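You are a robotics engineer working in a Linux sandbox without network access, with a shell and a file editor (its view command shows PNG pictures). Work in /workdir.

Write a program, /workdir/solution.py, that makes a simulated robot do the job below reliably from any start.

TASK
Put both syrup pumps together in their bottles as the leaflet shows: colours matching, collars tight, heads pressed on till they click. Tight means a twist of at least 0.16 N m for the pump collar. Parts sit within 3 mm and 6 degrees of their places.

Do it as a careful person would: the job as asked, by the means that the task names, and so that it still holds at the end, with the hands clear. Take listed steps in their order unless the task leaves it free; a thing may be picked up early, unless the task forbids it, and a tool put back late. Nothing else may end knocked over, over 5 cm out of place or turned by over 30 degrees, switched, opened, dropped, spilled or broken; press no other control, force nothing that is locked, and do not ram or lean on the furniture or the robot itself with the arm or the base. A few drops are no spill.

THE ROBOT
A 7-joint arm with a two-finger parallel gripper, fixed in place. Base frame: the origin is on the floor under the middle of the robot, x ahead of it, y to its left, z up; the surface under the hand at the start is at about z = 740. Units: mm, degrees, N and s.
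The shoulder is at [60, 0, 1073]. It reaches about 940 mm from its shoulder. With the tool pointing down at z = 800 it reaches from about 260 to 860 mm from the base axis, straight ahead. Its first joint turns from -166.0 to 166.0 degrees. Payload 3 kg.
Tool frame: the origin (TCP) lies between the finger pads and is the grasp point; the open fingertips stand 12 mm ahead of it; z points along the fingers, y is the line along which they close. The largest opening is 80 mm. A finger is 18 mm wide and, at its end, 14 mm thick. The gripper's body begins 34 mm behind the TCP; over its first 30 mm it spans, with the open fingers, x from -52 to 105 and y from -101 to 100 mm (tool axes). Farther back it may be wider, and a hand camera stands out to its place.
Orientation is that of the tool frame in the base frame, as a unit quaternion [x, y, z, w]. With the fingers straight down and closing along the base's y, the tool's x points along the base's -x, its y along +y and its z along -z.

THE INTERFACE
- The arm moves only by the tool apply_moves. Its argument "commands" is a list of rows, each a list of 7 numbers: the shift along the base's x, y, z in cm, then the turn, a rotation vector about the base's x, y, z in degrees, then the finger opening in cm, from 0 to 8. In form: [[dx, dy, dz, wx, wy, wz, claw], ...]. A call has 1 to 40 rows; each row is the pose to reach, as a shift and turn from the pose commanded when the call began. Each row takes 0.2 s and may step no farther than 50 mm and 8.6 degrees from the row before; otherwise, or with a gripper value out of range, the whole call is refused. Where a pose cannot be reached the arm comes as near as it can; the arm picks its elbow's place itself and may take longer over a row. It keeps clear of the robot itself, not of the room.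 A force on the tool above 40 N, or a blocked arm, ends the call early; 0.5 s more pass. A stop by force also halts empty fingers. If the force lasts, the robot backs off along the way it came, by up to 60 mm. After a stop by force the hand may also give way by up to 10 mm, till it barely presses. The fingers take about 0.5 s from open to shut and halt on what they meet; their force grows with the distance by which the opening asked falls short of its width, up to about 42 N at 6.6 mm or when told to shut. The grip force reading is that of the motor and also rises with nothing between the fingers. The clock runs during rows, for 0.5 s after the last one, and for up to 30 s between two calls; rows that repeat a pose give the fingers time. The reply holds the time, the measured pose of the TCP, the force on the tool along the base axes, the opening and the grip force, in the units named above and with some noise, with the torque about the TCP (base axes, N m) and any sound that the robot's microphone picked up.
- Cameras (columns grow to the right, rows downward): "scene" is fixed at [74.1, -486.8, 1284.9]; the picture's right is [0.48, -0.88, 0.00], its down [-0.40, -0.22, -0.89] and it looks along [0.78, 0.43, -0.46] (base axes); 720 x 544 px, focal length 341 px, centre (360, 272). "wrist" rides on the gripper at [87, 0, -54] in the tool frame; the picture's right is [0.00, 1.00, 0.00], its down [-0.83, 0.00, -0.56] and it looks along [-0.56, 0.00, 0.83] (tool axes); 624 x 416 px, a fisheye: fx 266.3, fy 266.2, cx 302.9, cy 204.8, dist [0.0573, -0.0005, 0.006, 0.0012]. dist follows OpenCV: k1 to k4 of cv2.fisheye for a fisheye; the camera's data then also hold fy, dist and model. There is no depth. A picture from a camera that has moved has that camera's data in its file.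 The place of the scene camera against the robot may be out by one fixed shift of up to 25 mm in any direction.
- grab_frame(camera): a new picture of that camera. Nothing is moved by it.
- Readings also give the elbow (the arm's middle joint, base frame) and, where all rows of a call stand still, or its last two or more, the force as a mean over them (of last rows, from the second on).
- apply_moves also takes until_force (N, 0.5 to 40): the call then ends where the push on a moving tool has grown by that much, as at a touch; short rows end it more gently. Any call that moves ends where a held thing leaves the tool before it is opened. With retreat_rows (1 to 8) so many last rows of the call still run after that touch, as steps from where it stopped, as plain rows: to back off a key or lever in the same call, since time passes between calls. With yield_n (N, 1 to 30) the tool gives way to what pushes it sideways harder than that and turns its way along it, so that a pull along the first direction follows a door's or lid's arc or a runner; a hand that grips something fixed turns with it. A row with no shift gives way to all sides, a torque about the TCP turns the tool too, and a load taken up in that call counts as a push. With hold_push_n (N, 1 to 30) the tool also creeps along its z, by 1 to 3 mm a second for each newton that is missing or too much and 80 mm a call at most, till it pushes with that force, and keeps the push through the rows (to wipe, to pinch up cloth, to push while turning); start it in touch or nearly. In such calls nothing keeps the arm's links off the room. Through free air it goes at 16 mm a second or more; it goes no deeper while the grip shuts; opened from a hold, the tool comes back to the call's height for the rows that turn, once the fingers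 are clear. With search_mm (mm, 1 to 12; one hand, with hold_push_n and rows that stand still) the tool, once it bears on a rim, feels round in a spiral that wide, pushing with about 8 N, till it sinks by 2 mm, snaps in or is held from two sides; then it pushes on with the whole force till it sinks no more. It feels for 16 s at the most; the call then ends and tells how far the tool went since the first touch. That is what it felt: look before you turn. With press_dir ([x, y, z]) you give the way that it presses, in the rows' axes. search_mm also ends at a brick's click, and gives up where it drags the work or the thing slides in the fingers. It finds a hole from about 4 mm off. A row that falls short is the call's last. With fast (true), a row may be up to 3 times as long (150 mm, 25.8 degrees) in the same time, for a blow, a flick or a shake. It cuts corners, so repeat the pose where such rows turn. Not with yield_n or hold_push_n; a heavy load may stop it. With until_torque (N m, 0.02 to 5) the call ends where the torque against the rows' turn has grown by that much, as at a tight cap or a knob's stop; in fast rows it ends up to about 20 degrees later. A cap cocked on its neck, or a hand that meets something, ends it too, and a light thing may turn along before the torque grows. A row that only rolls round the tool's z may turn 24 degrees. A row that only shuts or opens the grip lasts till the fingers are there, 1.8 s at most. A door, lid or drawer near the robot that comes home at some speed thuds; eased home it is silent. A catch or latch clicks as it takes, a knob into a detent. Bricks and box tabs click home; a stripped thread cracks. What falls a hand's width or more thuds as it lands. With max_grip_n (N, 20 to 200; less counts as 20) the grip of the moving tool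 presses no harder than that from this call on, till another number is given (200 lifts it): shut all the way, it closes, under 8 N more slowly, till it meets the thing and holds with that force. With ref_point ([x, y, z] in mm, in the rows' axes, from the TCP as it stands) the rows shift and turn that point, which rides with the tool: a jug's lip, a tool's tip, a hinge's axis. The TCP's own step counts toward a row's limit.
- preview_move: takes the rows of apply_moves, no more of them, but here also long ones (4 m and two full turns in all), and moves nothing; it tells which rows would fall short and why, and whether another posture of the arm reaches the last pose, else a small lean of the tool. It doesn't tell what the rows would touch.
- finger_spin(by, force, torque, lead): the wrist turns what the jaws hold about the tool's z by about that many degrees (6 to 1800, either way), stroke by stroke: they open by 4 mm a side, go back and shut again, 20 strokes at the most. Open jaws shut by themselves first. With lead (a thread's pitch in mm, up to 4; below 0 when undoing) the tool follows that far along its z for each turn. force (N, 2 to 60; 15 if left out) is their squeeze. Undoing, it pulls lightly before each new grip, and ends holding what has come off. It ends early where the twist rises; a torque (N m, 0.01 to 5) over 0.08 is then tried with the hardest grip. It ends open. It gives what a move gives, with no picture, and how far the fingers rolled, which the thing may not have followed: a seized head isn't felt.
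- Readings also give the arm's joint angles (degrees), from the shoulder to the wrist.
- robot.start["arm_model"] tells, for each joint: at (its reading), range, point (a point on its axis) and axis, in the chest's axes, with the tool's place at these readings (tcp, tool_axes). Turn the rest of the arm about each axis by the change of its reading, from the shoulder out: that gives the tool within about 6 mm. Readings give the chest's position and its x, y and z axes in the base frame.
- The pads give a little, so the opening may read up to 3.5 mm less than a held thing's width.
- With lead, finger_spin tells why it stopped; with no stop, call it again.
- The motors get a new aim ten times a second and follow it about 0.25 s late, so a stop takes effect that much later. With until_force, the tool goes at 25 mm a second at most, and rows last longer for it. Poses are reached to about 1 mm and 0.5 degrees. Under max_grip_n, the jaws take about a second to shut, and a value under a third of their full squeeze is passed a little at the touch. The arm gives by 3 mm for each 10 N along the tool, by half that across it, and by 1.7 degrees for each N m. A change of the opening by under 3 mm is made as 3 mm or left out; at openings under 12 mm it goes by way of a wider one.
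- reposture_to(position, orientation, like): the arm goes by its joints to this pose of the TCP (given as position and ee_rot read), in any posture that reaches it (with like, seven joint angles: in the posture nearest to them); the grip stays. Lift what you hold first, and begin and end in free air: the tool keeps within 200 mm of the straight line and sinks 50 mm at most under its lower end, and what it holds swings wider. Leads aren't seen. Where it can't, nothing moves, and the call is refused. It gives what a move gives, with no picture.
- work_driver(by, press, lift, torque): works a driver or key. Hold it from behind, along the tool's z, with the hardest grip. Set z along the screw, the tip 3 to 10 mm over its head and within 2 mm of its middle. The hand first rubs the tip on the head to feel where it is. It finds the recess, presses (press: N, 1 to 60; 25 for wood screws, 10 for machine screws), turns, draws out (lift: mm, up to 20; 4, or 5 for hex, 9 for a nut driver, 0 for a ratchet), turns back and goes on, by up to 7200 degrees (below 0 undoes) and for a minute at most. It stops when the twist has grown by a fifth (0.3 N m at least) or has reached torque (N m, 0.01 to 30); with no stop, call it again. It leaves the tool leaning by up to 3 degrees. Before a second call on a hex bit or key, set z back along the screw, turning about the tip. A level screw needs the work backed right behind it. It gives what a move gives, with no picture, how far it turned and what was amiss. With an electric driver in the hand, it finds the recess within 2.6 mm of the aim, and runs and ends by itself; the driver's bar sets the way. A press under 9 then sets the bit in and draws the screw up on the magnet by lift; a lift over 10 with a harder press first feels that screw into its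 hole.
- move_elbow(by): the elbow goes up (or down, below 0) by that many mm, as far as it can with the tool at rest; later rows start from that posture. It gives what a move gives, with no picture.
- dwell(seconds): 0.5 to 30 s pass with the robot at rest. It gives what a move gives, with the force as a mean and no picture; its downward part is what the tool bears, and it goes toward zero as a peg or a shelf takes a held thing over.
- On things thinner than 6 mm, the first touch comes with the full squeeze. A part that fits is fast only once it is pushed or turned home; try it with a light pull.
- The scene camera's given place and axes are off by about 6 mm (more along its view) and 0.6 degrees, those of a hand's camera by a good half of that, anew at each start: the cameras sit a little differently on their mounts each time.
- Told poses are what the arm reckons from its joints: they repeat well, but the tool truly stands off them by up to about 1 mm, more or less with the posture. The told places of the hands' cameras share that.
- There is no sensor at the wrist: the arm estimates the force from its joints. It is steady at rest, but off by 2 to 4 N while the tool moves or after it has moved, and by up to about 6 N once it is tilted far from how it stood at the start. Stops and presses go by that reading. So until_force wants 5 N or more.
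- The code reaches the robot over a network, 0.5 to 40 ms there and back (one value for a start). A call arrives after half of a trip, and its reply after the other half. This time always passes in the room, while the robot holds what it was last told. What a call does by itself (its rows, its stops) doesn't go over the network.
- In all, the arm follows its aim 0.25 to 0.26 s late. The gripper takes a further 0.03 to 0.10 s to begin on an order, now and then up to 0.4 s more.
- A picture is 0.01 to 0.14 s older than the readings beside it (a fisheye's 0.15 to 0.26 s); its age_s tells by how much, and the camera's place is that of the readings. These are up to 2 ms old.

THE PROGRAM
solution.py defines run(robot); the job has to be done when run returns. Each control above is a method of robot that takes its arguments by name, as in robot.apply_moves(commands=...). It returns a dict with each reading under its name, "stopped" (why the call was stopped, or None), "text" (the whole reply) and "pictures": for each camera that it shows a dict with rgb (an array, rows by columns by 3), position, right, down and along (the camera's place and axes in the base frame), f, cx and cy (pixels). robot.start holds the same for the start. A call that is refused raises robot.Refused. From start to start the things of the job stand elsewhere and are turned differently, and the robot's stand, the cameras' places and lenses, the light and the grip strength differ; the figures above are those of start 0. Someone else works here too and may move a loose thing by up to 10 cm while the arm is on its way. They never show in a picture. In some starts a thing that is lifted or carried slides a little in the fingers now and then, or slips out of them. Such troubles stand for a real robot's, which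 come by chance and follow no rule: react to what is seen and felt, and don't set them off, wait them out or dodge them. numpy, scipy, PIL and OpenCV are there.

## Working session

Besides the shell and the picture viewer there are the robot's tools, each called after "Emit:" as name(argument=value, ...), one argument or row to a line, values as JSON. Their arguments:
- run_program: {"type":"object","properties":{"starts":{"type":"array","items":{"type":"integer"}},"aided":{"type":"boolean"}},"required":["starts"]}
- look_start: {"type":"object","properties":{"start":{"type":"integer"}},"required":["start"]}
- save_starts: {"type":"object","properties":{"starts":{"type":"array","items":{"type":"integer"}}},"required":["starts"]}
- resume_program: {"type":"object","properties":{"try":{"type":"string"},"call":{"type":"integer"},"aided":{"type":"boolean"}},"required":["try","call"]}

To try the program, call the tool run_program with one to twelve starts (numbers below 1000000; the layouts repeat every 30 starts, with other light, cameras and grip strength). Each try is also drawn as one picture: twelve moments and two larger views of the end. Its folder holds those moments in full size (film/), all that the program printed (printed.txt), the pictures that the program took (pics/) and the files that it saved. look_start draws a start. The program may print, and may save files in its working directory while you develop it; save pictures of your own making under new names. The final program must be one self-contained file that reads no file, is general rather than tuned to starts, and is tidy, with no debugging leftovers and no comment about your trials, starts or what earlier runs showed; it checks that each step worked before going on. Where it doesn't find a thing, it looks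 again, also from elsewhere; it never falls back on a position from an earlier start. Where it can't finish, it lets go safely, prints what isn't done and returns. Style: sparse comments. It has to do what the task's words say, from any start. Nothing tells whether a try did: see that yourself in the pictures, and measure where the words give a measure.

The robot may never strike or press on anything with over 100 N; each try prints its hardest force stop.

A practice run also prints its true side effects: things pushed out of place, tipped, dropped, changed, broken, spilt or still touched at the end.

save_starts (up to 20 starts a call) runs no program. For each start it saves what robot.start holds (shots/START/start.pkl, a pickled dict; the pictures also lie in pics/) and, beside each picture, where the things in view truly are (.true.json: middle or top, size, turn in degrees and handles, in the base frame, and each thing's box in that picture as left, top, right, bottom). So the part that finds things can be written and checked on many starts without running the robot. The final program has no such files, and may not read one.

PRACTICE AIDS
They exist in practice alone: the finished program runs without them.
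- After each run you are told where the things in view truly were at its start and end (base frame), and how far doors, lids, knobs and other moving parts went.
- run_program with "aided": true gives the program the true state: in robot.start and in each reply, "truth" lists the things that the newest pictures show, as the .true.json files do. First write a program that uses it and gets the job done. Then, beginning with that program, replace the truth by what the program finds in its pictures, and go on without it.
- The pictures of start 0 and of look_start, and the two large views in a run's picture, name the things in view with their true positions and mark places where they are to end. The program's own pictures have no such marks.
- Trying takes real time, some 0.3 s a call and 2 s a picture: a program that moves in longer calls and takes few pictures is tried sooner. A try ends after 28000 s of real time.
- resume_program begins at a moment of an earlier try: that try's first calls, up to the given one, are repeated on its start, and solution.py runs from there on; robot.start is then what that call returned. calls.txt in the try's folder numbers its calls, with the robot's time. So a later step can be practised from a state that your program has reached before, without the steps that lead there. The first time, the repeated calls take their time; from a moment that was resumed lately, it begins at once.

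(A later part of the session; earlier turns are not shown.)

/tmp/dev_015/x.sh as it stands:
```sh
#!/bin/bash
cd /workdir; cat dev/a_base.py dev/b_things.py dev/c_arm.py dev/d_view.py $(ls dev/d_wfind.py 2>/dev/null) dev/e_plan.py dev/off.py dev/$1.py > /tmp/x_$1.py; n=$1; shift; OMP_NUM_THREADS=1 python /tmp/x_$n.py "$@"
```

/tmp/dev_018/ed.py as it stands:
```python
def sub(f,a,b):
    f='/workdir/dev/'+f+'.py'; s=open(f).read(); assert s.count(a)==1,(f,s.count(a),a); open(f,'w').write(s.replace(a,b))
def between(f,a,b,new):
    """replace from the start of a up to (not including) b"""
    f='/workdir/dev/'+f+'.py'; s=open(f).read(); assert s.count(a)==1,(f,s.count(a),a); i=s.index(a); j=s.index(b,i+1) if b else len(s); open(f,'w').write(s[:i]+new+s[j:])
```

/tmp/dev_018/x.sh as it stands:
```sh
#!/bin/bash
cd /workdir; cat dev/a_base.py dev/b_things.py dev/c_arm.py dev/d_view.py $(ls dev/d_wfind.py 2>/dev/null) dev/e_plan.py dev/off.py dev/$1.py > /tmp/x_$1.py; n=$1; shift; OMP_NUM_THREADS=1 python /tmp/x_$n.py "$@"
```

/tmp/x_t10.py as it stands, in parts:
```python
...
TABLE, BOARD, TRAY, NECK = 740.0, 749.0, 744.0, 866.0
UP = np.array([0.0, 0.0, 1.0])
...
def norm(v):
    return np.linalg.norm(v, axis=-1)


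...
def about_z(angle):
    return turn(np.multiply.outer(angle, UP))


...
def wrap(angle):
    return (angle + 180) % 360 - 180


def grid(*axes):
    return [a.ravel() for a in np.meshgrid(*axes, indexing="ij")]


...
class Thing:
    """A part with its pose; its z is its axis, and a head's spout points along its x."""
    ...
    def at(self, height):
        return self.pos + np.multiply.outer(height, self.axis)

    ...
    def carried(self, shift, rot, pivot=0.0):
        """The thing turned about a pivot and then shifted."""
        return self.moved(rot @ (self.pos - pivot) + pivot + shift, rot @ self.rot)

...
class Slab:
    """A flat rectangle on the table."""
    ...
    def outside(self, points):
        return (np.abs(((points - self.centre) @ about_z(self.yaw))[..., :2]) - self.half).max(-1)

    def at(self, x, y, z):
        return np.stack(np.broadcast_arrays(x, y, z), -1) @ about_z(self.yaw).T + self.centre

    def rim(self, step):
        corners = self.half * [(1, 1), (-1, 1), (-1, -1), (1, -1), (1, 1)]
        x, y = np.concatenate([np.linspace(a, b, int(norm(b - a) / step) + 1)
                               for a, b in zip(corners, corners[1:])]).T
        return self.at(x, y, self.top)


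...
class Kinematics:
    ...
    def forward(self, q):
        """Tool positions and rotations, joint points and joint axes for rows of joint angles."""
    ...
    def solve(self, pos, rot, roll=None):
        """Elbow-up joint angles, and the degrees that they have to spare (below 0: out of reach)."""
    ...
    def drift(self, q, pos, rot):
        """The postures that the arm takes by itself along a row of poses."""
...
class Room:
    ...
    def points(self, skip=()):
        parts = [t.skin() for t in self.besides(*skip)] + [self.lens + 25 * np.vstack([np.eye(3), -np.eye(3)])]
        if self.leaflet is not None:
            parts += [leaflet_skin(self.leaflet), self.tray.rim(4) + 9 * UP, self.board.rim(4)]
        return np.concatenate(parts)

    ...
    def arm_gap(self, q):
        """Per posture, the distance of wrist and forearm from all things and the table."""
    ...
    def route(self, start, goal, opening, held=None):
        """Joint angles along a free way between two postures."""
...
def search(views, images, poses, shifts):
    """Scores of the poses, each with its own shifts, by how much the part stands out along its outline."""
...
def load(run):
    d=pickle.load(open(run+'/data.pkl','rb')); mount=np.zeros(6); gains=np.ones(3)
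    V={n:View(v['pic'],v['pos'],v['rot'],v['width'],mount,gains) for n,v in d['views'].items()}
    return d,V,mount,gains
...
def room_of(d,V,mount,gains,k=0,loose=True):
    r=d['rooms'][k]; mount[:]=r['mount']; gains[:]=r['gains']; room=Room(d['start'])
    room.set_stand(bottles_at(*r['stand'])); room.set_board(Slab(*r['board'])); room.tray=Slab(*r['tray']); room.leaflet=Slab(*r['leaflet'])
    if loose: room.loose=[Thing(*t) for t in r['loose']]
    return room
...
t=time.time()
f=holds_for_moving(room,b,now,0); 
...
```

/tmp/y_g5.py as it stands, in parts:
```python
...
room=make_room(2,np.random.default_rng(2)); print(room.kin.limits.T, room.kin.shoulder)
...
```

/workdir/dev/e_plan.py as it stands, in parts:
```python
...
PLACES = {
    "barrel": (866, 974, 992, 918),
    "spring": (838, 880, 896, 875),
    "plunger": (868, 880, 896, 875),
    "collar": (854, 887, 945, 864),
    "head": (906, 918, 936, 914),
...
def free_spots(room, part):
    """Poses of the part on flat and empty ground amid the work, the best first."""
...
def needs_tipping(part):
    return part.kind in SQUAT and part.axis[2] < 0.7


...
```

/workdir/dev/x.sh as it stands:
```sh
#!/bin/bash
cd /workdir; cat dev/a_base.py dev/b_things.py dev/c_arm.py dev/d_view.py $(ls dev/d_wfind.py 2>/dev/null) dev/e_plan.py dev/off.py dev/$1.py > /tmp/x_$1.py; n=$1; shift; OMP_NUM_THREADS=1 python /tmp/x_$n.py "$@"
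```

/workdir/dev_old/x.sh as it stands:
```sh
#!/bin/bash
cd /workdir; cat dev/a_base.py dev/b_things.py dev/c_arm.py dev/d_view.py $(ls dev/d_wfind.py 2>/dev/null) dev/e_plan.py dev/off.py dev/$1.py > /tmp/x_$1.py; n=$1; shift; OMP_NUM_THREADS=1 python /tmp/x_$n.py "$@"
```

```bash
cd /workdir; python - <<'EOF'
import cv2,numpy as np,glob,pickle
ims=[]
for n in range(30):
    if n==19: continue
    s=pickle.load(open(f'shots/{n}/start.pkl','rb')); p=s['pictures']['scene']
    # top-down warp on table plane
    x,y=np.meshgrid(np.arange(1300,-100,-5.),np.arange(900,-1000,-5.),indexing='ij')
    P=np.stack([x,y,0*x+740],-1)-np.array(p['position'])
    z=P@np.array(p['along']); u=p['cx']+p['f']*(P@np.array(p['right']))/z; v=p['cy']+p['f']*(P@np.array(p['down']))/z
    u[z<1]=-1
    im=cv2.remap(np.array(p['rgb'])[:,:,::-1].copy(),u.astype('f4'),v.astype('f4'),cv2.INTER_LINEAR)
    im=cv2.resize(im,None,fx=.8,fy=.8); cv2.putText(im,str(n),(3,18),0,.6,(0,255,255),2); ims.append(im)
ims.append(ims[0]*0)
cv2.imwrite('v.jpg',np.vstack([np.hstack(ims[i:i+6]) for i in range(0,30,6)]),[1,88])
EOF
```

```text
(no output)
```

View /workdir/v.jpg

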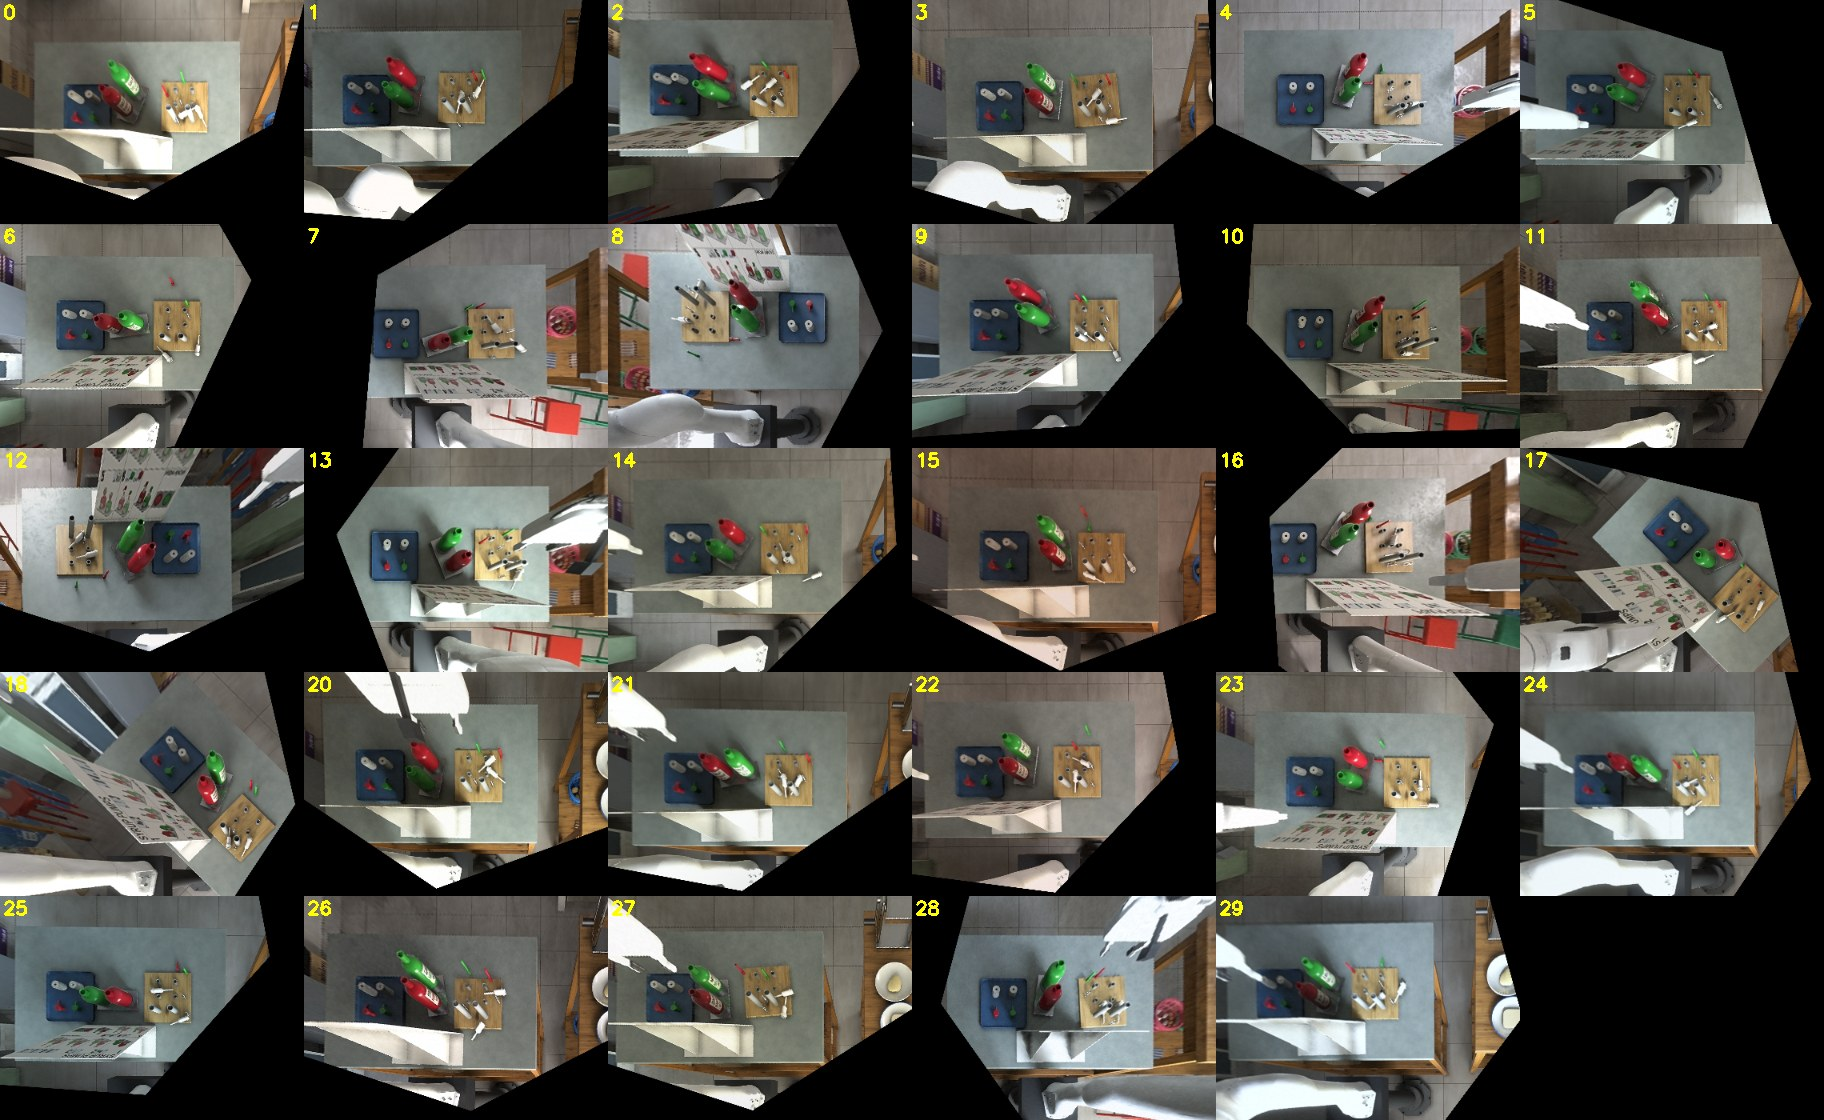

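```bash
cd /workdir/dev; python - <<'EOF'
from ed import *
between('e_plan','def free_spots(','def needs_tipping(','''def free_spots(room, part):
    """Poses of the part on flat and empty ground, within the rectangle that the work spans; the best first."""
    corners = [slab.rim(100) for slab in (*room.slabs, room.leaflet)] + [t.middle for t in room.loose]
    corners = np.vstack(corners) @ about_z(room.leaflet.yaw)
    first, last = corners.min(0), corners.max(0)
    ground = Slab(about_z(room.leaflet.yaw) @ (first + last) / 2, room.leaflet.yaw, (last - first)[:2], TABLE)
    places = ground.at(*grid(*[np.arange(30 - half, half - 30, 20.0) for half in ground.half]), 0.0)
    cloud, skin = room.points([part]), (part.skin() - part.middle)[::5]
    low, tall = (KDTree(points[:, :2]) for points in (cloud, cloud[cloud[:, 2] > 795]))
    spots = []
    for yaw in np.arange(0, 360, 30.0):
        feet = places[:, None] + skin @ about_z(yaw).T
        floor, gap = room.floor(feet, 3.0), low.query(feet[..., :2])[0].min(1)
        inside = -ground.outside(feet).max(1)
        cost = -np.minimum(gap, 40) / 8 - np.minimum(tall.query(places[:, :2])[0], 130) / 15 - np.minimum(inside, 90) / 20
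        cost += norm((places - part.middle)[:, :2]) / 110 + abs(wrap(yaw)) / 120
        off_rim = np.abs(room.tray.outside(feet)).min(1) > 35
        for i in np.flatnonzero((np.ptp(floor, axis=1) == 0) & (gap > 16) & (inside > 25) & off_rim):
            spots.append((cost[i], places[i] + (floor[i, 0] - skin[:, 2].min()) * UP, yaw))
    for _, middle, yaw in sorted(spots, key=lambda spot: spot[0]):
        yield part.carried(middle - part.middle, about_z(yaw), part.middle)


''')
EOF
cd ..; dev/x.sh t10 | grep -v "^  grasp" | head -60; cat dev/g7.py; sed '/^if sys.argv\[1:\]:/,$d' dev/g3.py
```

```text
396
[ 377.4 -253.6  750.9] 113 None 11
[ 377.4 -253.6  750.9] 143 21.27362855794417 13
[ 377.4 -253.6  750.9] 83 22.990202439067005 14
[ 317.4 -254.2  750.9] 83 None 16
[ 357.4 -253.8  750.9] 173 13.420741476611571 17
[ 357.4 -253.8  750.9] -156 7.900092119749504 17
[ 337.  -214.   750.9] 113 None 18
[ 376.8 -193.6  750.9] 143 None 19
[370.4 426.4 750.9] -126 23.20374389266829 21
[350.2 446.2 750.9] -156 16.790103490213095 23
[370.4 426.4 750.9] -36 14.693061994227198 23
[350.2 446.2 750.9] -6 6.67016920505063 23
[390.4 426.6 750.9] -96 26.988713695377765 25
[330.4 426.  750.9] -96 None 26
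[370.4 426.4 750.9] -66 18.957094871010653 27
[310.4 425.7 750.9] -66 28.753888679959196 28
# planner test with next_move: y.sh g7 seed count (random scatter) | y.sh g7 seed layouts
rng=np.random.default_rng(int(sys.argv[1])); q=np.array([0,20,0,100,0,60,0.]); stat={}
def scatter(room,rng):
    room.loose=[]
    for k,x in (('barrel',80),('spring',-5),('plunger',-90)):
        for y,col in ((-50,'red'),(50,'green')):
            while True:
                c=room.board.at(x,y,0.)+level(rng.uniform(0,360))*rng.uniform(25,115)
                ly=k=='barrel' or rng.random()<0.25
                p=Thing(k,[0,0,0],about_z(rng.uniform(0,360))@about_y({'barrel':85,'spring':90,'plunger':93}[k]) if ly else None,col if k=='plunger' else None); p=p.moved(c-p.middle)
                sk=p.skin(); p=p.moved(p.pos+UP*(room.floor(sk)-sk[:,2]).max())
                if not ly and np.ptp(room.floor(sk))>0: continue
                if KDTree(np.vstack([x.skin()[:,:2] for x in room.things]+[leaflet_skin(room.leaflet)[:,:2]])).query(p.skin()[:,:2])[0].min()>4 and all(norm((p.middle-h.pos)[:2])>20 for h in room.holders): break
            room.loose.append(p)
lay=sys.argv[2].startswith('range')
for it in (eval(sys.argv[2]) if lay else range(int(sys.argv[2]))):
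    n=it if lay else rng.choice([i for i in range(30) if i!=19])
    if n==19: continue
    room=make_room(n,rng); o='%2d'%n
    if not lay: scatter(room,rng)
    for kind,colour in list(itertools.product(PLACES,('red','green')))[:10 if lay else 6]:
        t=time.time(); b=room.stacks[colour][0]; r='ok'
        for k in range(6):
            parts=[p for p in room.loose if p.kind==kind and p.colour in(None,colour)]
            if not parts: o+=' -'; break
            try: g,e=next_move(room,parts,b,q)
            except Lost:
                p=parts[0]; r='fail'; o+=' FAIL'+kind[0]+str(((p.middle-room.board.centre)@about_z(room.board.yaw))[:2].round())+'r%d'%norm(p.middle[:2])+'LS'[int(p.axis[2]>.7)]
                pickle.dump((room,p,b),open('/tmp/fail_%s_%d_%s.pkl'%(sys.argv[1],it,kind),'wb')); room.loose.remove(p); break
            room.loose.remove(g.part)
            if e is None: o+=' %s%d'%(kind[0],g.cost); break
            room.loose.append(e.part); o+=' MOVE%s%d'%(g.part.kind[0],g.cost); r='move'
        stat[kind,r]=stat.get((kind,r),0)+1
        room.stacks[colour].append(Thing(kind,[*b.pos[:2],PLACES[kind][0]],b.rot))
        if time.time()-t>12: o+='(%ds)'%(time.time()-t)
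    if 'FAIL' in o or 'MOVE' in o or 's)' in o: print(it,o,flush=True)
print(stat)
import glob
VERB="-v" in sys.argv
def log(*a):
    if VERB: print(*a)
def layout(n):
    T={}
    for f in glob.glob(f'shots/{n}/pics/*.true.json'):
        j=json.load(open(f)); j=j if isinstance(j,list) else j.get('things',j)
        for t in j: T[(t['name'],tuple(t['centre']))]=t
    return lambda k:[t for t in T.values() if k in t['name']]
def make_room(n,rng):
    g=layout(n); room=Room(pickle.load(open(f'shots/{n}/start.pkl','rb')))
    st=g('stand')[0]; room.set_stand(bottles_at(st['centre'],st['yaw']))
    yaw=(g('leaflet') or g('board') or g('tray'))[0]['yaw']; f=level(yaw-90); s=level(yaw)
    c0=np.array(st['centre'])*[1,1,0]
    if g('board'): bc=g('board')[0]['centre']
    else:
        P=[np.array(t['centre'])+f*o for k,o in(('barrel',80),('spring',-5),('plunger',-90)) for t in g(k)]
        best=-1e9
        for _ in range(300):
            c=np.mean(P,0)+rng.normal(0,25,3); H=holders(Slab(c,yaw+90,(300,280),BOARD))
            gap=min(norm((np.array(t['centre'])-h.pos)[:2])-(30 if 'barrel' in k else 24) for k in('barrel','spring','plunger') for t in g(k) for h in H)
            gap=min(gap,8)-norm((c-np.mean(P,0))[:2])/20
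            if gap>best: best,bc=gap,c
    room.set_board(Slab(bc,yaw+90,(300,280),BOARD))
    tc=g('tray')[0]['centre'] if g('tray') else (np.mean([t['centre'] for t in g('collar')],0)-60*f if len(g('collar'))==2 else c0+s*290*np.sign((c0-bc)@s))
    room.tray=Slab(tc,yaw+90,(300,280),TRAY)
    lc=g('leaflet')[0]['centre'] if g('leaflet') else c0-300*f
    room.leaflet=Slab(lc,yaw-90,(193,420),1005)
    for k in('barrel','spring','plunger'):
        for j,t in enumerate(g(k)):
            col=('red' if 'red' in t['name'] else 'green') if k=='plunger' else None
            opts=[]
            for sg in rng.permutation([-90,90]):
                p=Thing(k,[0,0,0],about_z(t['yaw']+sg)@about_y(min(t['tilt'],180-t['tilt'])) if t['tilt']>30 else None,col); p=p.moved(np.array(t['centre'])-p.middle)
                sk=p.skin(); p=p.moved(p.pos+UP*(room.floor(sk)-sk[:,2]).max()) if not g('board') else p
                opts.append((min(3,KDTree(np.vstack([x.skin() for x in room.things])).query(p.skin())[0].min()),-len(opts),p))
            room.loose.append(max(opts)[2])
    for y,col in((-50,'red'),(50,'green')):
        room.loose.append(Thing('collar',room.tray.at(-60.,y,TRAY)))
        room.loose.append(Thing('head',room.tray.at(70.,y,TRAY),about_z(yaw-90),col))
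    return room
```

```bash
cd /workdir; grep -n "F \[" runs/019_start25/log.txt | awk '{print}' | python3 -c "
import sys,re,numpy as np
for l in sys.stdin:
    m=re.search(r'F \[([^\]]*)\]',l); f=np.array(m.group(1).split(),float)
    if np.linalg.norm(f[:2])>4.5 or 'stopped' in l: print(l.strip()[:200])
" | head -40; python - <<'EOF'
import pickle
d=pickle.load(open('/workdir/runs/019_start25/data.pkl','rb'))
last=None
for i,v in d['views'].items():
    for t in v['truth']:
        if 'leaflet' in t['name']:
            c=(t['centre'],t['yaw'])
            if c!=last: print(i,c)
            last=c
EOF
```

```text
126:  rows 28 {'until_force': 7} [641.8  85.7 878.4] off [ 0.1  0.2 22.3] F [2.6 0.5 2.1] w 22.8 t 127.8 stopped in row 19: the force on the tool changed by as much as was asked; the commanded po
160:  rows 2  [ 643.1  214.7 1010.7] off [-0.2 -0.3 -0.1] F [4.5 0.5 1.2] w 22.5 t 162.0
196:  rows 15 {'until_force': 7} [640.7  91.1 892.1] off [-0.   0.8  7.1] F [-0.2  0.1  2.1] w 14.6 t 205.7 stopped in row 13: the force on the tool changed by as much as was asked; the commanded po
232:  rows 15 {'until_force': 7} [643.9 214.  892.1] off [-0.1  0.3  7.4] F [ 0.4 -0.4  2.1] w 14.8 t 244.6 stopped in row 13: the force on the tool changed by as much as was asked; the commanded po
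290:  rows 14  [694.1 -29.4 863. ] off [ 0.3  0.1 -0.1] F [ 4.7  0.5 -0.3] w 9.8 t 304.4
298:  rows 2  [646.8  84.1 937.1] off [-0.6  0.4 -0.2] F [5.2 0.8 1.6] w 9.8 t 311.0
300:  rows 13 {'until_force': 7} [647.3  83.3 917.9] off [-0.1 -0.4 17. ] F [3.4 0.4 0.5] w 9.8 t 314.1 stopped in row 6: the force on the tool changed by as much as was asked; the commanded pos
304:  rows 4  [648.4  74.2 933. ] off [ 0.3 -6.6 -2.7] F [4.7 0.3 0.7] w 9.8 t 333.1
311:  rows 14 {'until_force': 7} [649.4  84.3 907.8] off [0.6 0.2 7.6] F [ 4.3 -1.6  2.4] w 9.8 t 338.8 stopped in row 11: the force on the tool changed by as much as was asked; the commanded po
313:  rows 2  [649.4  84.3 907.8] off [0. 0. 0.] F [ 4.4 -1.6  1.2] w 32.8 t 339.9
315:  rows 4  [684.1 151.1 914.5] off [ 1.3 -0.  -1.5] F [ 4.6 -0.6  1.8] w 32.8 t 343.1
352:  rows 13 {'until_force': 7} [644.7 215.  910.1] off [0.7 0.6 6.7] F [-0.3 -0.1  0.6] w 10.4 t 379.8 stopped in row 12: the force on the tool changed by as much as was asked; the commanded po
388:  rows 20 {'until_force': 7} [640.8  90.1 895. ] off [-0.1 -1.1  6. ] F [-0.3 -0.8  1.6] w 42.0 t 418.3 stopped in row 18: the force on the tool changed by as much as was asked; the commanded po
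423:  rows 21 {'until_force': 7} [643.5 214.2 894.8] off [-0.5 -0.5  5.9] F [ 0.5 -0.1  0. ] w 41.9 t 510.8 stopped in row 18: the force on the tool changed by as much as was asked; the commanded po
485:  rows 11 {'until_force': 7} [641.9  91.3 928.8] off [0.5 0.4 6. ] F [ 0.6 -1.2  1.5] w 32.4 t 635.4 stopped in row 10: the force on the tool changed by as much as was asked; the commanded po
524:  rows 11 {'until_force': 7} [644.3 214.8 929.3] off [0.8 0.3 6.7] F [-0.1 -0.8  1. ] w 32.4 t 669.9 stopped in row 9: the force on the tool changed by as much as was asked; the commanded pos
0 ([394.0, 134.0, 873.0], 90.0)
42 ([383.0, 160.0, 873.0], 86.0)
```

```bash
cd /workdir; python - <<'EOF'
import pickle
d=pickle.load(open('/workdir/runs/019_start25/data.pkl','rb'))
print([i for i,v in d['views'].items() if any('leaflet' in t['name'] for t in v['truth'])])
print(d['rooms'][0]['leaflet'])
EOF
sed -n 240,335p runs/019_start25/log.txt | cut -c1-200
```

```text
[0, 1, 2, 4, 5, 6, 7, 8, 9, 10, 11, 12, 13, 14, 15, 16, 17, 18, 19, 20, 21, 22, 23, 24, 25, 27, 28, 29, 30, 31, 32, 33, 34, 35, 37, 38, 40, 41, 42, 43, 44, 46, 47, 48, 49, 50, 51, 52, 53, 54, 55, 56, 57, 58, 59, 60, 61, 62, 63, 64, 65, 66, 67, 68, 69, 70, 71, 72, 73, 74]
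(array([399.94037161, 135.55728575,   0.        ]), np.float64(0.06492841673320981), array([193., 420.]), 1005)
  travel planned [  20.   21.    0.  110.   -0.   49. -160.] got [  16.   21.    5.  110.   -2.   49. -158.] gap [149.3]
  view 33 real 592
  rows 13  [644.  215.1 945.1] off [0.4 0.6 0.1] F [ 0.4 -1.5  0.7] w 31.9 t 255.6  
  travel planned [ 20.  21.  -0. 110.  -0.  49. -75.] got [ 25.  21.  -6. 110.   3.  50. -77.] gap [149.6]
  view 34 real 596
  rows 13  [643.9 214.6 944.8] off [ 0.3  0.1 -0.2] F [0.8 0.3 1.2] w 31.9 t 259.0  
  travel planned [ 20.  21.  -0. 110.  -0.  49.  10.] got [ 37.  22. -19. 110.   9.  50.   4.] gap [149.1]
  view 35 real 601
  follow [ 0.2 -0.1  0. ] [ 1.  -0.1  0. ] 0.73
  inspect spring ['0.066', '0.050', '0.107'] err [-0.4  0.5  0. ] tilt 0 yaw -104.0
## plunger red 259.0 call 122
  grasp red plunger cost 13.8 lean 80.0 h 40.9 open 19.0 [ 740.3 -149.2  765. ] [-2.8 -0.2 -9.6] [-9.6 -0.5  2.8]
  grasp red plunger cost 10.7 lean 80.0 h 40.9 open 29.0 [ 732.6 -164.5  765. ] [-1.5  2.3 -9.6] [-5.2  8.   2.8]
  MOVE red plunger [ 9.9  0.5 -1.1] [ 853.9 -208.4  755.7] 11.0 11.0 cost 7.8 [ 725.  -152.8  766.5]
  rows 14  [ 844.8 -209.5  794.6] off [ 0.4 -0.6  0. ] F [-1.3  1.2  1.1] w 28.9 t 267.8  
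  travel planned [-16.  64.   0.  62.   6.  41. -23.] got [ -7.  66. -14.  61.  24.  43. -30.] gap [55.9]
  view 36 real 613
  before grasp [0.6 0.1 0. ] [ 0.  -0.1  1.1] 0.89 1.00 err [ 1.2 -0.4 -0.6] tilt 94 yaw -89.0
  rows 2  [ 846.8 -209.3  786.3] off [-0.1 -0.5 -0.5] F [-0.5  1.   1.7] w 28.9 t 269.0  
  rows 12 {'until_force': 9} [ 853.9 -208.2  755.9] off [-0.6  0.   0.2] F [-1.1  0.4 -0.7] w 28.9 t 271.9  
  rows 2  [ 853.9 -208.2  755.9] off [-0.4  0.   0.1] F [-1.1  0.5 -0.8] w 10.0 t 273.0  
  held [28.1  0.   0.1] [-9.4 -0.   3.4] 10.0
  rows 4  [ 854.3 -207.6  825.6] off [ 0.1  0.6 -0.2] F [-1.2 -0.5  0. ] w 10.0 t 274.3  
  rows 7  [ 773.2 -176.6  815.6] off [ 0.3 -0.7  0.6] F [-1.2  0.9  0.4] w 10.0 t 276.4  
  travel planned [-13.  47.  -0.  89. -12.  34.  36.] got [ 12.  53. -30.  88.  27.  36.  13.] gap [116.]
  posture [-13.  47.   0.  89. -13.  33.  36.] [ 0.  -0.  -0.1] 278.1 None
  rows 4  [ 725.  -153.   811.7] off [ 0.  -0.2  0.2] F [-0.9 -0.8  0.9] w 10.0 t 279.4  
  travel planned [-12.  40.  -1. 103. -20.  28.  61.] got [ -6.  41.  -7. 103. -12.  28.  56.] gap [102.6]
  rows 8 {'until_force': 8} [ 724.9 -152.5  780.4] off [-0.1  0.3 -0.1] F [-0.8  0.2  0.2] w 10.0 t 281.5  
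  rows 8 {'until_force': 7} [ 725.2 -152.4  766.3] off [ 0.2  0.4 -0.2] F [-1.1 -0.4  0.1] w 10.0 t 283.6  
  rows 2  [ 725.2 -152.4  766.2] off [ 0.2  0.3 -0.3] F [-1.1 -0.4  0.1] w 25.0 t 284.5  
  rows 3  [ 720.  -144.2  805.7] off [-0.1  0.5  0.4] F [-1.  -0.3 -0.5] w 25.0 t 285.6  
  rows 2  [ 721.1 -147.1  819.9] off [-0.2 -0.2  0.3] F [-0.9 -0.2 -0.4] w 25.0 t 286.8  
  travel planned [-11.  39.  -0. 103. -15.  32.  61.] got [ -6.  39.  -6. 103.  -9.  30.  57.] gap [110.5]
  view 37 real 634
  rows 13  [ 730.1 -148.4  819.3] off [ 0.1 -0.8 -0. ] F [-0.4 -1.3  0.5] w 25.0 t 290.2  
  travel planned [-13.  42.   0.  95.   1.  42. -33.] got [-27.  44.  16.  95. -15.  43. -24.] gap [137.]
  view 38 real 639
     judge red plunger [ 723.5 -149.7  756.2] [ 5.4 -8.4 -0.9] 0.88 1.79
found red plunger [ 723.5 -149.7  756.2] [ 5.4 -8.4 -0.9] 1.79 err [-0.5  0.3  0.2] tilt 95 yaw -150.0
  grasp red plunger cost 10.7 lean 80.0 h 41.0 open 29.0 [ 732.8 -164.1  764.9] [-1.4  2.2 -9.6] [-5.2  8.1  2.6]
  rows 13  [ 738.2 -173.   803.8] off [-0.4 -0.   0.3] F [ 1.6 -0.3  1. ] w 29.0 t 294.3  
  travel planned [-17.  53.   0.  75.  11.  64.  35.] got [-21.  54.   7.  75.   5.  63.  37.] gap [100.2]
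  view 39 real 645
  before grasp [ 0.1  0.8 -0. ] [-0.  -0.  -0.1] 0.85 1.00 err [-0.4  1.1  0.1] tilt 95 yaw -150.0
  rows 2  [ 737.5 -171.1  796.1] off [ 0.  -0.7  0.3] F [2.2 0.4 0. ] w 29.0 t 295.5  
  rows 12 {'until_force': 9} [ 732.6 -163.5  764.9] off [-0.3 -0.2  0. ] F [1.3 0.2 0.4] w 29.0 t 298.4  
  rows 2  [ 732.5 -163.5  764.9] off [-0.3 -0.1  0. ] F [1.8 0.5 0.7] w 9.8 t 299.5  
  held [38.6 -0.  17.3] [-9.8  0.  -1.7] 9.8
  rows 4  [ 732.9 -163.3  834.4] off [ 0.2  0.1 -0.5] F [ 1.6  0.7 -0.1] w 9.8 t 300.8  
  rows 14  [694.1 -29.4 863. ] off [ 0.3  0.1 -0.1] F [ 4.7  0.5 -0.3] w 9.8 t 304.4  
  travel planned [-12.  53.   0.  70.  29.  95. -48.] got [-33.  57.  32.  72.   7.  90. -36.] gap [117.]
  posture [-13.  53.   1.  70.  28.  95. -48.] [0.4 0.2 0.3] 306.0 None
  rows 16  [647.8  83.4 937.3] off [-0.4  0.3  0.3] F [4.3 0.6 2. ] w 9.8 t 309.7  
  travel planned [  -8.   60.    0.   61.   48.  126. -139.] got [ -25.   63.   29.   63.   30.  117. -130.] gap [78.5]
  view 40 real 664
  in hand [-1.1  0.5 -0.3] [0.5 0.3 0.1] 0.84 err [0.3 0.7 0.2] tilt 1 yaw 74.0 nominal err [ 0.6  0.8 -0.9] tilt 1 yaw 74.0
  stack [-1.1  0.6  0. ] 0.82 0.39
  rows 2  [646.8  84.1 937.1] off [-0.6  0.4 -0.2] F [5.2 0.8 1.6] w 9.8 t 311.0  
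  rows 4 {'until_force': 7} [646.9  83.8 924. ] off [-0.5  0.1 -0.9] F [4.1 0.7 0.9] w 9.8 t 312.3  
  rows 13 {'until_force': 7} [647.3  83.3 917.9] off [-0.1 -0.4 17. ] F [3.4 0.4 0.5] w 9.8 t 314.1 stopped in row 6: the force on the tool changed by as much as was asked; the commanded pos 
  lowered to 878.1 [3.4 0.4 0.5] 9.8
  rows 5 {'hold_push_n': 8, 'search_mm': 5, 'press_dir': [0, 0, -1]} [648.1  80.8 907.1] off [  0.8  -2.5 -10.8] F [4.2 0.2 8.8] w 9.8 t 331.8  
  SEARCH 867.4 [  0.7  -2.9 867.2] None
  rows 4  [648.4  74.2 933. ] off [ 0.3 -6.6 -2.7] F [4.7 0.3 0.7] w 9.8 t 333.1  
  view 41 real 733
  in hand [-0.9 -0.2  0.4] [-0.3 -1.  -0. ] 0.82 err [-0.3 -0.5 -0.3] tilt 4 yaw 78.0 nominal err [-0.3 -0.7 -1.1] tilt 4 yaw 78.0
  SLID? [-0.9 -0.2  0.4] [-0.3 -1.  -0. ] 0.87 err [-0.3 -0.5 -0.3] tilt 4 yaw 78.0
  stack [0.2 0.6 0. ] 0.75 0.39
  rows 2  [648.9  84.5 932.7] off [ 0.1  0.4 -0.5] F [ 4.2 -0.5  0.7] w 9.8 t 334.8  
  rows 3 {'until_force': 7} [648.8  84.6 924.4] off [-0.   0.5  0.2] F [3.7 1.1 1.2] w 9.8 t 335.9  
  rows 14 {'until_force': 7} [649.4  84.3 907.8] off [0.6 0.2 7.6] F [ 4.3 -1.6  2.4] w 9.8 t 338.8 stopped in row 11: the force on the tool changed by as much as was asked; the commanded po 
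  lowered to 868.6 [ 4.3 -1.6  2.4] 9.8
  rows 2  [649.4  84.3 907.8] off [0. 0. 0.] F [ 4.4 -1.6  1.2] w 32.8 t 339.9  
  rows 4  [676.2  57.4 916.3] off [-1.6  0.3  1.2] F [ 3.8 -0.5  1.6] w 32.8 t 341.5  
  rows 4  [684.1 151.1 914.5] off [ 1.3 -0.  -1.5] F [ 4.6 -0.6  1.8] w 32.8 t 343.1  
  travel planned [ -16.   69.   38.   49.    8.  112. -129.] got [ -20.   76.   54.   47.   -5.  113. -123.] gap [4.2]
  posture [ -15.   70.   37.   47.    9.  113. -129.] [ 0.  -0.3 -0.5] 344.3 None
  rows 9  [657.4 122.4 955.6] off [0.3 0.1 0.6] F [-0.2  0.3  0. ] w 32.8 t 346.6  
  travel planned [   5.   22.    7.  104.    1.   62. -155.] got [ -22.   27.   37.  104.  -13.   64. -145.] gap [124.9]
  posture [   3.   22.    8.  104.    1.   62. -154.] [-0.2  0.1 -0. ] 348.2 None
  rows 3  [641.1  90.  982.4] off [ 0.  -0.5 -0.1] F [0.3 0.1 0.7] w 32.8 t 349.3  
  travel planned [   9.   12.    0.  116.   -0.   51. -160.] got [   2.   12.    7.  116.   -2.   52. -159.] gap [148.8]
  view 42 real 758
  rows 13  [641.1  89.9 982.3] off [ 0.  -0.6 -0.2] F [-0.4 -0.8 -0.3] w 32.8 t 352.7  
  travel planned [  9.  12.  -0. 116.  -0.  51. -75.] got [  8.  12.   0. 116.   0.  52. -75.] gap [148.2]
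  view 43 real 763
  rows 13  [641.4  90.1 982.4] off [ 0.3 -0.4 -0.1] F [ 0.3 -0.7  0.7] w 32.8 t 356.1  
  travel planned [  9.  12.  -0. 116.  -0.  51.  10.] got [ 16.  12.  -7. 116.   2.  51.   9.] gap [148.9]
  view 44 real 767
  follow [-0.5  0.5  0. ] [0.6 0.5 0. ] 0.69
  inspect red plunger [-0.5  1.2 -1. ] [-0.1 -0.1 -0. ] 0.76 err [-0.4 -0.2 -1.2] tilt 0 yaw 78.0
## plunger green 356.1 call 170
  grasp green plunger cost 1.0 lean 5.0 h 42.0 open 29.0 [ 806.6 -263.2  791. ] [  0.8  -0.3 -10. ] [-9.2  3.8 -0.9]
  rows 12  [ 802.9 -262.   830.9] off [-0.5 -0.2  0.1] F [-0.3 -0.4  0.7] w 28.9 t 360.8  
  travel planned [-19.  59.  -0.  63.  -0.  53.   3.] got [-11.  60. -13.  63.  14.  53.  -2.] gap [84.8]
```

```bash
cd /workdir; sed -n 150,172p runs/019_start25/calls.txt | cut -c1-200; cat > dev/t11.py <<'EOF'
d,V,mount,gains=load('runs/019_start25'); room=room_of(d,V,mount,gains); kin=room.kin
room.loose=[t for t in room.loose if t.kind in('collar','head')]
for c in ('red','green'):
    b=room.stacks[c][0]; room.stacks[c]+= [Thing(k,[*b.pos[:2],PLACES[k][0]],b.rot) for k in ('barrel','spring','plunger')[:3 if c=='red' else 2]]
q=np.array([-25.,63,29,63,30,117,-130]); v=V[40]
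print(kin.forward(q[None])[0],v.pos)
ps=np.vstack([np.linspace(v.pos,[649.4,84.3,907.8],10),np.linspace([649.4,84.3,907.8],[676.2,57.4,916.3],10)])
Q=kin.drift(q,ps,np.array([V[41].rot]*20)); print(Q[[0,9,19]].round(),room.arm_gap(Q[[0,9,19]]), 'elbow', kin.forward(Q[[0,9,19]])[2][:,3])
for i in (0,9,19):
    h,s=kin.solve(ps[i][None],V[41].rot[None],Q[i,6]); print(h.round(),s,room.arm_gap(h),kin.forward(h)[2][:,3])
goal=kin.solve(V[42].pos[None],V[42].rot[None])[0]
path=room.route(Q[-1],goal[0],32.8); print(np.c_[path.round(),kin.forward(path)[0].round(),room.gap(path,32.8).round(),room.arm_gap(path).round()][:12])
EOF
dev/x.sh t11; grep -h "travel planned" runs/01[89]_start*/log.txt | sed 's/.*gap \[\(.*\)\]/\1/' | sort -n | head -20; grep "travel planned" runs/01[89]_start*/log.txt | awk -F'gap ' '{g=$2; gsub(/[\[\]]/,"",g); if (g+0<25) print}' | cut -c1-200
```

```text
150 311.0 s apply_moves
151 312.3 s apply_moves
152 314.1 s apply_moves
153 331.8 s apply_moves
154 333.1 s apply_moves
155 333.2 s grab_frame
156 334.8 s apply_moves
157 335.9 s apply_moves
158 338.8 s apply_moves
159 339.9 s apply_moves
160 341.5 s apply_moves
161 343.1 s apply_moves
162 344.3 s reposture_to
163 346.6 s apply_moves
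164 348.2 s reposture_to
165 349.3 s apply_moves
166 349.5 s grab_frame
167 352.7 s apply_moves
168 352.8 s grab_frame
169 356.1 s apply_moves
170 356.2 s grab_frame
171 360.8 s apply_moves
172 361.0 s grab_frame
[[649.4  80.1 936. ]] [647.8  83.4 937.3]
[[ -24.   65.   29.   60.   29.  120. -130.]
 [ -23.   68.   29.   57.   27.  120. -132.]
 [ -16.   88.   32.   19.   27.  136. -121.]] [ 67.5  50.1 -39.6] elbow [[ 366.   -90.5 1142.1]
 [ 371.   -86.8 1121.7]
 [ 377.9  -48.1 1016.1]]
[[  -8.   62.    0.   57.   48.  128. -140.]] [27.2] [83.] [[ 374.4  -42.3 1150.1]]
[[  -7.   65.    0.   55.   47.  127. -140.]] [24.6] [63.8] [[ 378.9  -41.9 1129.2]]
[[ -14.   86.   19.   30.   39.  137. -123.]] [-1.] [-26.2] [[ 377.5  -52.3 1017.3]]
[[ -16.   86.   31.   21.   27.  134. -122.  675.   64.  915.  -33.  -33.]
 [ -15.   85.   31.   23.   26.  133. -123.  678.   73.  916.  -30.  -30.]
 [ -15.   83.   30.   25.   26.  131. -124.  681.   81.  916.  -26.  -26.]
 [ -14.   81.   29.   27.   25.  129. -125.  683.   89.  916.  -21.  -21.]
 [ -14.   80.   29.   29.   24.  127. -125.  686.   97.  916.  -17.  -17.]
 [ -13.   78.   28.   31.   24.  126. -126.  688.  104.  916.  -11.  -11.]
 [ -13.   77.   27.   33.   23.  124. -127.  689.  110.  916.   -5.   -5.]
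 [ -12.   75.   27.   35.   23.  122. -128.  691.  117.  916.    2.    2.]
 [ -12.   74.   26.   37.   22.  120. -128.  692.  123.  916.    9.    9.]
 [ -11.   72.   25.   39.   22.  119. -129.  693.  128.  916.   16.   16.]
 [ -11.   71.   25.   41.   21.  117. -130.  694.  133.  916.   23.   24.]
 [ -10.   69.   24.   43.   21.  115. -131.  695.  138.  916.   22.   32.]]
4.2
20.2
25.4
28.
31.4
33.3
34.5
36.1
37.3
41.1
41.7
42.1
42.1
43.2
43.5
44.
44.7
45.1
45.1
46.
runs/019_start25/log.txt:  travel planned [  2.  38.  -0. 107. -46.  43. -58.] got [  2.  38.  -1. 107. -46.  42. -58.] gap [20.2]
runs/019_start25/log.txt:  travel planned [ -16.   69.   38.   49.    8.  112. -129.] got [ -20.   76.   54.   47.   -5.  113. -123.] gap [4.2]
```

```bash
cd /workdir; for s in 20 22 23 29; do echo == $s; grep -B6 -A9 "SEARCH" runs/019_start$s/log.txt | grep -v "view\|travel" | cut -c1-190; done
```

```text
== 20
  stack [-0.2  0.2  0. ] 0.83 0.40
  rows 2  [666.6  61.5 954.1] off [0.1 0.  0.1] F [-1.9  0.4  1.6] w 32.1 t 528.8  
  rows 4 {'until_force': 7} [666.8  61.3 941.2] off [ 0.3 -0.2 -0. ] F [-0.5  0.2  1. ] w 32.1 t 530.1  
  rows 10 {'until_force': 7} [667.1  61.1 933. ] off [ 0.6 -0.4  9.8] F [-2.2  1.4  4.2] w 32.1 t 532.1 stopped in row 7: the force on the tool changed by as much as was asked; the commanded
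  lowered to 914.8 [-2.2  1.4  4.2] 32.1
  rows 5 {'hold_push_n': 8, 'search_mm': 5, 'press_dir': [0, 0, -1]} [667.7  67.  929.6] off [ 0.6  5.9 -3.4] F [-0.5  0.5  9.3] w 32.1 t 549.2  
  SEARCH 911.4 [  1.2   5.5 911.4] None
  rows 4  [667.8  68.3 949.6] off [ 0.1  1.3 -4.6] F [-0.2  1.   1.1] w 32.1 t 550.6  
  in hand [0.2 0.1 0.1] [-0.   0.3 -0.6] 0.75 err [-0.3 -1.8 -0.7] tilt 0 yaw 168.0 nominal err [-0.3 -1.7 -0.6] tilt 0 yaw 168.0
  SLID? [0.2 0.1 0.1] [-0.   0.3 -0.6] 0.80 err [-0.3 -1.8 -0.7] tilt 0 yaw 168.0
  stack [-0.2 -0.1  0. ] 0.82 0.40
  rows 2  [667.6  68.3 954.5] off [-0.2  0.   0.2] F [0.8 0.7 1.5] w 32.1 t 552.6  
  rows 2  [666.6  61.4 954.8] off [-0.   0.2  0.3] F [-0.7  1.8 -0.5] w 32.1 t 553.5  
  rows 4 {'until_force': 7} [666.7  61.5 941.1] off [ 0.1  0.3 -0.2] F [-1.5  0.9  2.9] w 32.1 t 554.9  
  rows 10 {'until_force': 7} [668.2  60.9 929.1] off [ 1.6 -0.3  5.8] F [-1.6 -0.3  1.7] w 32.1 t 557.5 stopped in row 10: the force on the tool changed by as much as was asked; the commande
== 22
  stack [ 0.1 -0.3  0. ] 0.79 0.37
  rows 2  [640.4 162.5 954.7] off [ 0.2  0.3 -0. ] F [ 0.1  1.4 -0.3] w 32.4 t 571.6  
  rows 4 {'until_force': 7} [640.3 162.7 942.3] off [0.1 0.5 0.4] F [-0.4  2.5 -1. ] w 32.4 t 572.9  
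  rows 11 {'until_force': 7} [640.6 161.9 933.6] off [ 0.4 -0.3  9.7] F [0.2 0.2 0.9] w 32.4 t 574.9 stopped in row 8: the force on the tool changed by as much as was asked; the commanded po
  lowered to 914.7 [0.2 0.2 0.9] 32.4
  rows 5 {'hold_push_n': 8, 'search_mm': 5, 'press_dir': [0, 0, -1]} [636.9 167.1 928.3] off [-3.7  5.2 -5.3] F [0.2 1.4 5.7] w 32.4 t 592.0  
  SEARCH 909.4 [ -3.3   4.9 909.4] None
  rows 4  [635.6 167.9 951.1] off [-1.3  0.8 -3.8] F [ 1.6  0.2 -1.9] w 32.4 t 593.4  
  in hand [-0.  0. -0.] [-0.  -0.  -0.1] 0.74 err [ 0.5 -0.7 -1.7] tilt 4 yaw -8.0 nominal err [ 0.5 -0.7 -1.7] tilt 4 yaw -8.0
  SLID? [-0.  0. -0.] [-0.  -0.  -0.1] 0.79 err [ 0.5 -0.7 -1.7] tilt 4 yaw -8.0
  stack [-0.1  0.1  0. ] 0.87 0.38
  rows 2  [640.1 162.  951.2] off [ 0.1 -0.6  0.1] F [-0.9  2.9 -1.1] w 32.4 t 595.4  
  rows 3 {'until_force': 7} [640.  162.1 941.8] off [ 0.  -0.5 -0. ] F [ 0.   2.4 -2.3] w 32.4 t 596.5  
  rows 10 {'until_force': 7} [640.8 162.6 936.5] off [ 0.8  0.  12.7] F [-0.3  2.   1.7] w 32.4 t 598.1 stopped in row 6: the force on the tool changed by as much as was asked; the commanded
  lowered to 917.7 [-0.3  2.   1.7] 32.4
  rows 5 {'hold_push_n': 8, 'search_mm': 5, 'press_dir': [0, 0, -1]} [640.2 167.6 930.7] off [-0.6  5.  -5.8] F [-0.6  1.2  5.8] w 32.4 t 609.7 stopped in row 5: it sank and bears again, or 
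  SEARCH 911.9 [  0.2   5.  911.9] stopped in row 5: it sank and bears again, or is held from two sides; the commanded pose is now the measured one
  rows 3  [640.6 167.7 930. ] off [0.4 0.1 2.3] F [-1.4  0.   3.7] w 32.4 t 610.8  
  rows 3  [641.  167.9 929.7] off [0.8 0.3 5. ] F [-1.  -0.1  8.5] w 32.4 t 611.9  
  rows 3  [641.6 168.3 928.7] off [1.4 0.7 7. ] F [-3.1  0.3 11.1] w 32.4 t 613.0  
  rows 3  [641.7 168.8 926.6] off [1.5 1.2 7.9] F [-1.8  3.4 14. ] w 32.4 t 614.1  
  rows 3  [641.6 168.8 922.3] off [1.4 1.2 6.6] F [-2.5  3.4 11.1] w 32.4 t 615.2  snap
  pressed 903.5 [-2.5  3.4 11.1] True
  rows 2  [641.8 168.8 923.2] off [0.2 0.  0.6] F [-1.7  2.9 -0.6] w 32.4 t 616.1  
  rows 2  [641.7 168.8 922.2] off [ 0.1  0.  -0.5] F [-0.1  2.5 -1.5] w 49.4 t 617.2  
  rows 4  [641.7 169.8 962.7] off [-0.1  0.5  0.1] F [-1.7  1.3 -2.5] w 49.4 t 618.5  
== 23
  stack [0.5 0.1 0. ] 0.62 0.61
  rows 2  [733.7 -31.7 980.4] off [ 0.2 -0.2  0.1] F [ 0.6 -0.6  0.9] w 42.0 t 499.9  
  rows 12 {'until_force': 7} [733.5 -31.5 926.6] off [ 0.  -0.  -0.1] F [-0.5 -1.2  1.2] w 42.0 t 502.8  
  rows 20 {'until_force': 7} [733.7 -31.7 900.1] off [ 0.2 -0.2 11.4] F [-0.9 -1.2  3.1] w 42.0 t 506.6 stopped in row 16: the force on the tool changed by as much as was asked; the commande
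  lowered to 865.4 [-0.9 -1.2  3.1] 42.0
  rows 5 {'hold_push_n': 8, 'search_mm': 5, 'press_dir': [0, 0, -1]} [732.4 -32.  894.5] off [-1.3 -0.3 -5.6] F [ 0.1 -1.1  9. ] w 41.5 t 519.5 stopped in row 5: it sank and bears again, or 
  SEARCH 859.8 [ -1.1  -0.5 859.8] stopped in row 5: it sank and bears again, or is held from two sides; the commanded pose is now the measured one
  spin None [731.9 -31.7 891.6] 63.8 547.6
  spin the twist at the wrist rose to the torque asked for [731.9 -31.9 888.5] 63.6 584.3
  rows 2  [731.9 -31.9 888.4] off [ 0.   0.  -0.1] F [-0.3 -0.1  0.5] w 58.8 t 585.5  
  rows 4  [731.2 -31.7 928.5] off [-0.4  0.3  0. ] F [ 0.  -0.6 -2.4] w 58.8 t 586.8  
  rows 16  [732.6 -31.  982.5] off [0.1 0.1 0. ] F [-0.9 -0.7  0. ] w 58.8 t 590.6  
  rows 13  [732.4 -31.  982.7] off [-0.1  0.1  0.2] F [-0.8 -0.2  0.6] w 58.8 t 594.1  
== 29
  stack [-0.2  0.1  0. ] 0.58 0.58
  rows 2  [601.1 190.6 937.5] off [ 0.2 -0.3 -0.1] F [ 1.2 -0.2 -0.4] w 10.2 t 263.6  
  rows 3 {'until_force': 7} [600.8 190.5 927.9] off [-0.1 -0.4 -0.4] F [ 1.8 -0.2 -0.8] w 10.2 t 264.7  
  rows 13 {'until_force': 7} [600.9 190.7 925.1] off [ 0.  -0.2 20.8] F [ 1.4 -0.2  0.7] w 10.2 t 266.2 stopped in row 5: the force on the tool changed by as much as was asked; the commanded
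  lowered to 881.8 [ 1.4 -0.2  0.7] 10.2
  rows 5 {'hold_push_n': 8, 'search_mm': 5, 'press_dir': [0, 0, -1]} [601.2 190.9 914.1] off [  0.3   0.2 -11. ] F [-0.6 -0.6  4.9] w 10.2 t 269.0 stopped in row 5: it sank and bears again, 
  SEARCH 870.8 [  0.3   0.  870.8] stopped in row 5: it sank and bears again, or is held from two sides; the commanded pose is now the measured one
  rows 2  [601.2 190.9 914.1] off [ 0.   0.  -0.6] F [ 1.1 -0.6 -0.1] w 10.2 t 269.9  
  rows 2  [601.2 190.9 914.1] off [ 0.   0.  -0.5] F [ 1.1 -0.5 -0.5] w 32.2 t 271.1  
  rows 4  [601.6 190.6 954.3] off [ 0.1 -0.1 -0.1] F [ 0.9 -0.4 -0.5] w 32.2 t 272.4  
  rows 11  [600.2 190.5 982.8] off [ 0.3 -0.3  0.3] F [ 0.4  0.5 -0.2] w 32.2 t 275.2  
  rows 13  [600.  190.9 982.7] off [0.1 0.1 0.2] F [ 1.   0.3 -1. ] w 32.2 t 278.6  
--
  stack [1.1 0.1 0. ] 0.67 0.60
  rows 2  [600.2 190.6 980. ] off [-0.5 -0.3  0. ] F [ 1.1  0.1 -0.3] w 42.2 t 370.8  
  rows 12 {'until_force': 7} [600.3 190.8 927. ] off [-0.4 -0.1  0.2] F [0.4 0.7 0.1] w 42.2 t 373.8  
  rows 21 {'until_force': 7} [601.1 191.2 900.1] off [ 0.4  0.3 11.3] F [1.5 0.  0.7] w 42.2 t 377.6 stopped in row 17: the force on the tool changed by as much as was asked; the commanded p
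  lowered to 865.3 [1.5 0.  0.7] 42.2
  rows 5 {'hold_push_n': 8, 'search_mm': 5, 'press_dir': [0, 0, -1]} [600.  190.7 895. ] off [-1.1 -0.5 -5.1] F [ 1.6 -0.8  8.2] w 42.2 t 382.7 stopped in row 5: it sank and bears again, or 
  SEARCH 860.2 [ -0.7  -0.2 860.2] stopped in row 5: it sank and bears again, or is held from two sides; the commanded pose is now the measured one
  spin None [599.4 191.2 892.3] 64.5 411.3
  spin the twist at the wrist rose to the torque asked for [599.8 190.9 889.9] 64.2 448.2
  rows 2  [599.8 190.9 889.9] off [0. 0. 0.] F [0.2 0.3 0.6] w 59.2 t 449.5  
  rows 3  [599.8 191.3 930.4] off [-0.3  0.2  0.5] F [1.2 0.2 0.5] w 59.2 t 450.6  
  rows 15  [600.1 190.7 982.4] off [ 0.2 -0.1 -0.1] F [0.7 0.5 0.8] w 59.2 t 454.3  
  rows 13  [599.9 191.1 982.1] off [-0.   0.3 -0.4] F [0.9 0.9 1.1] w 59.2 t 457.7  
```

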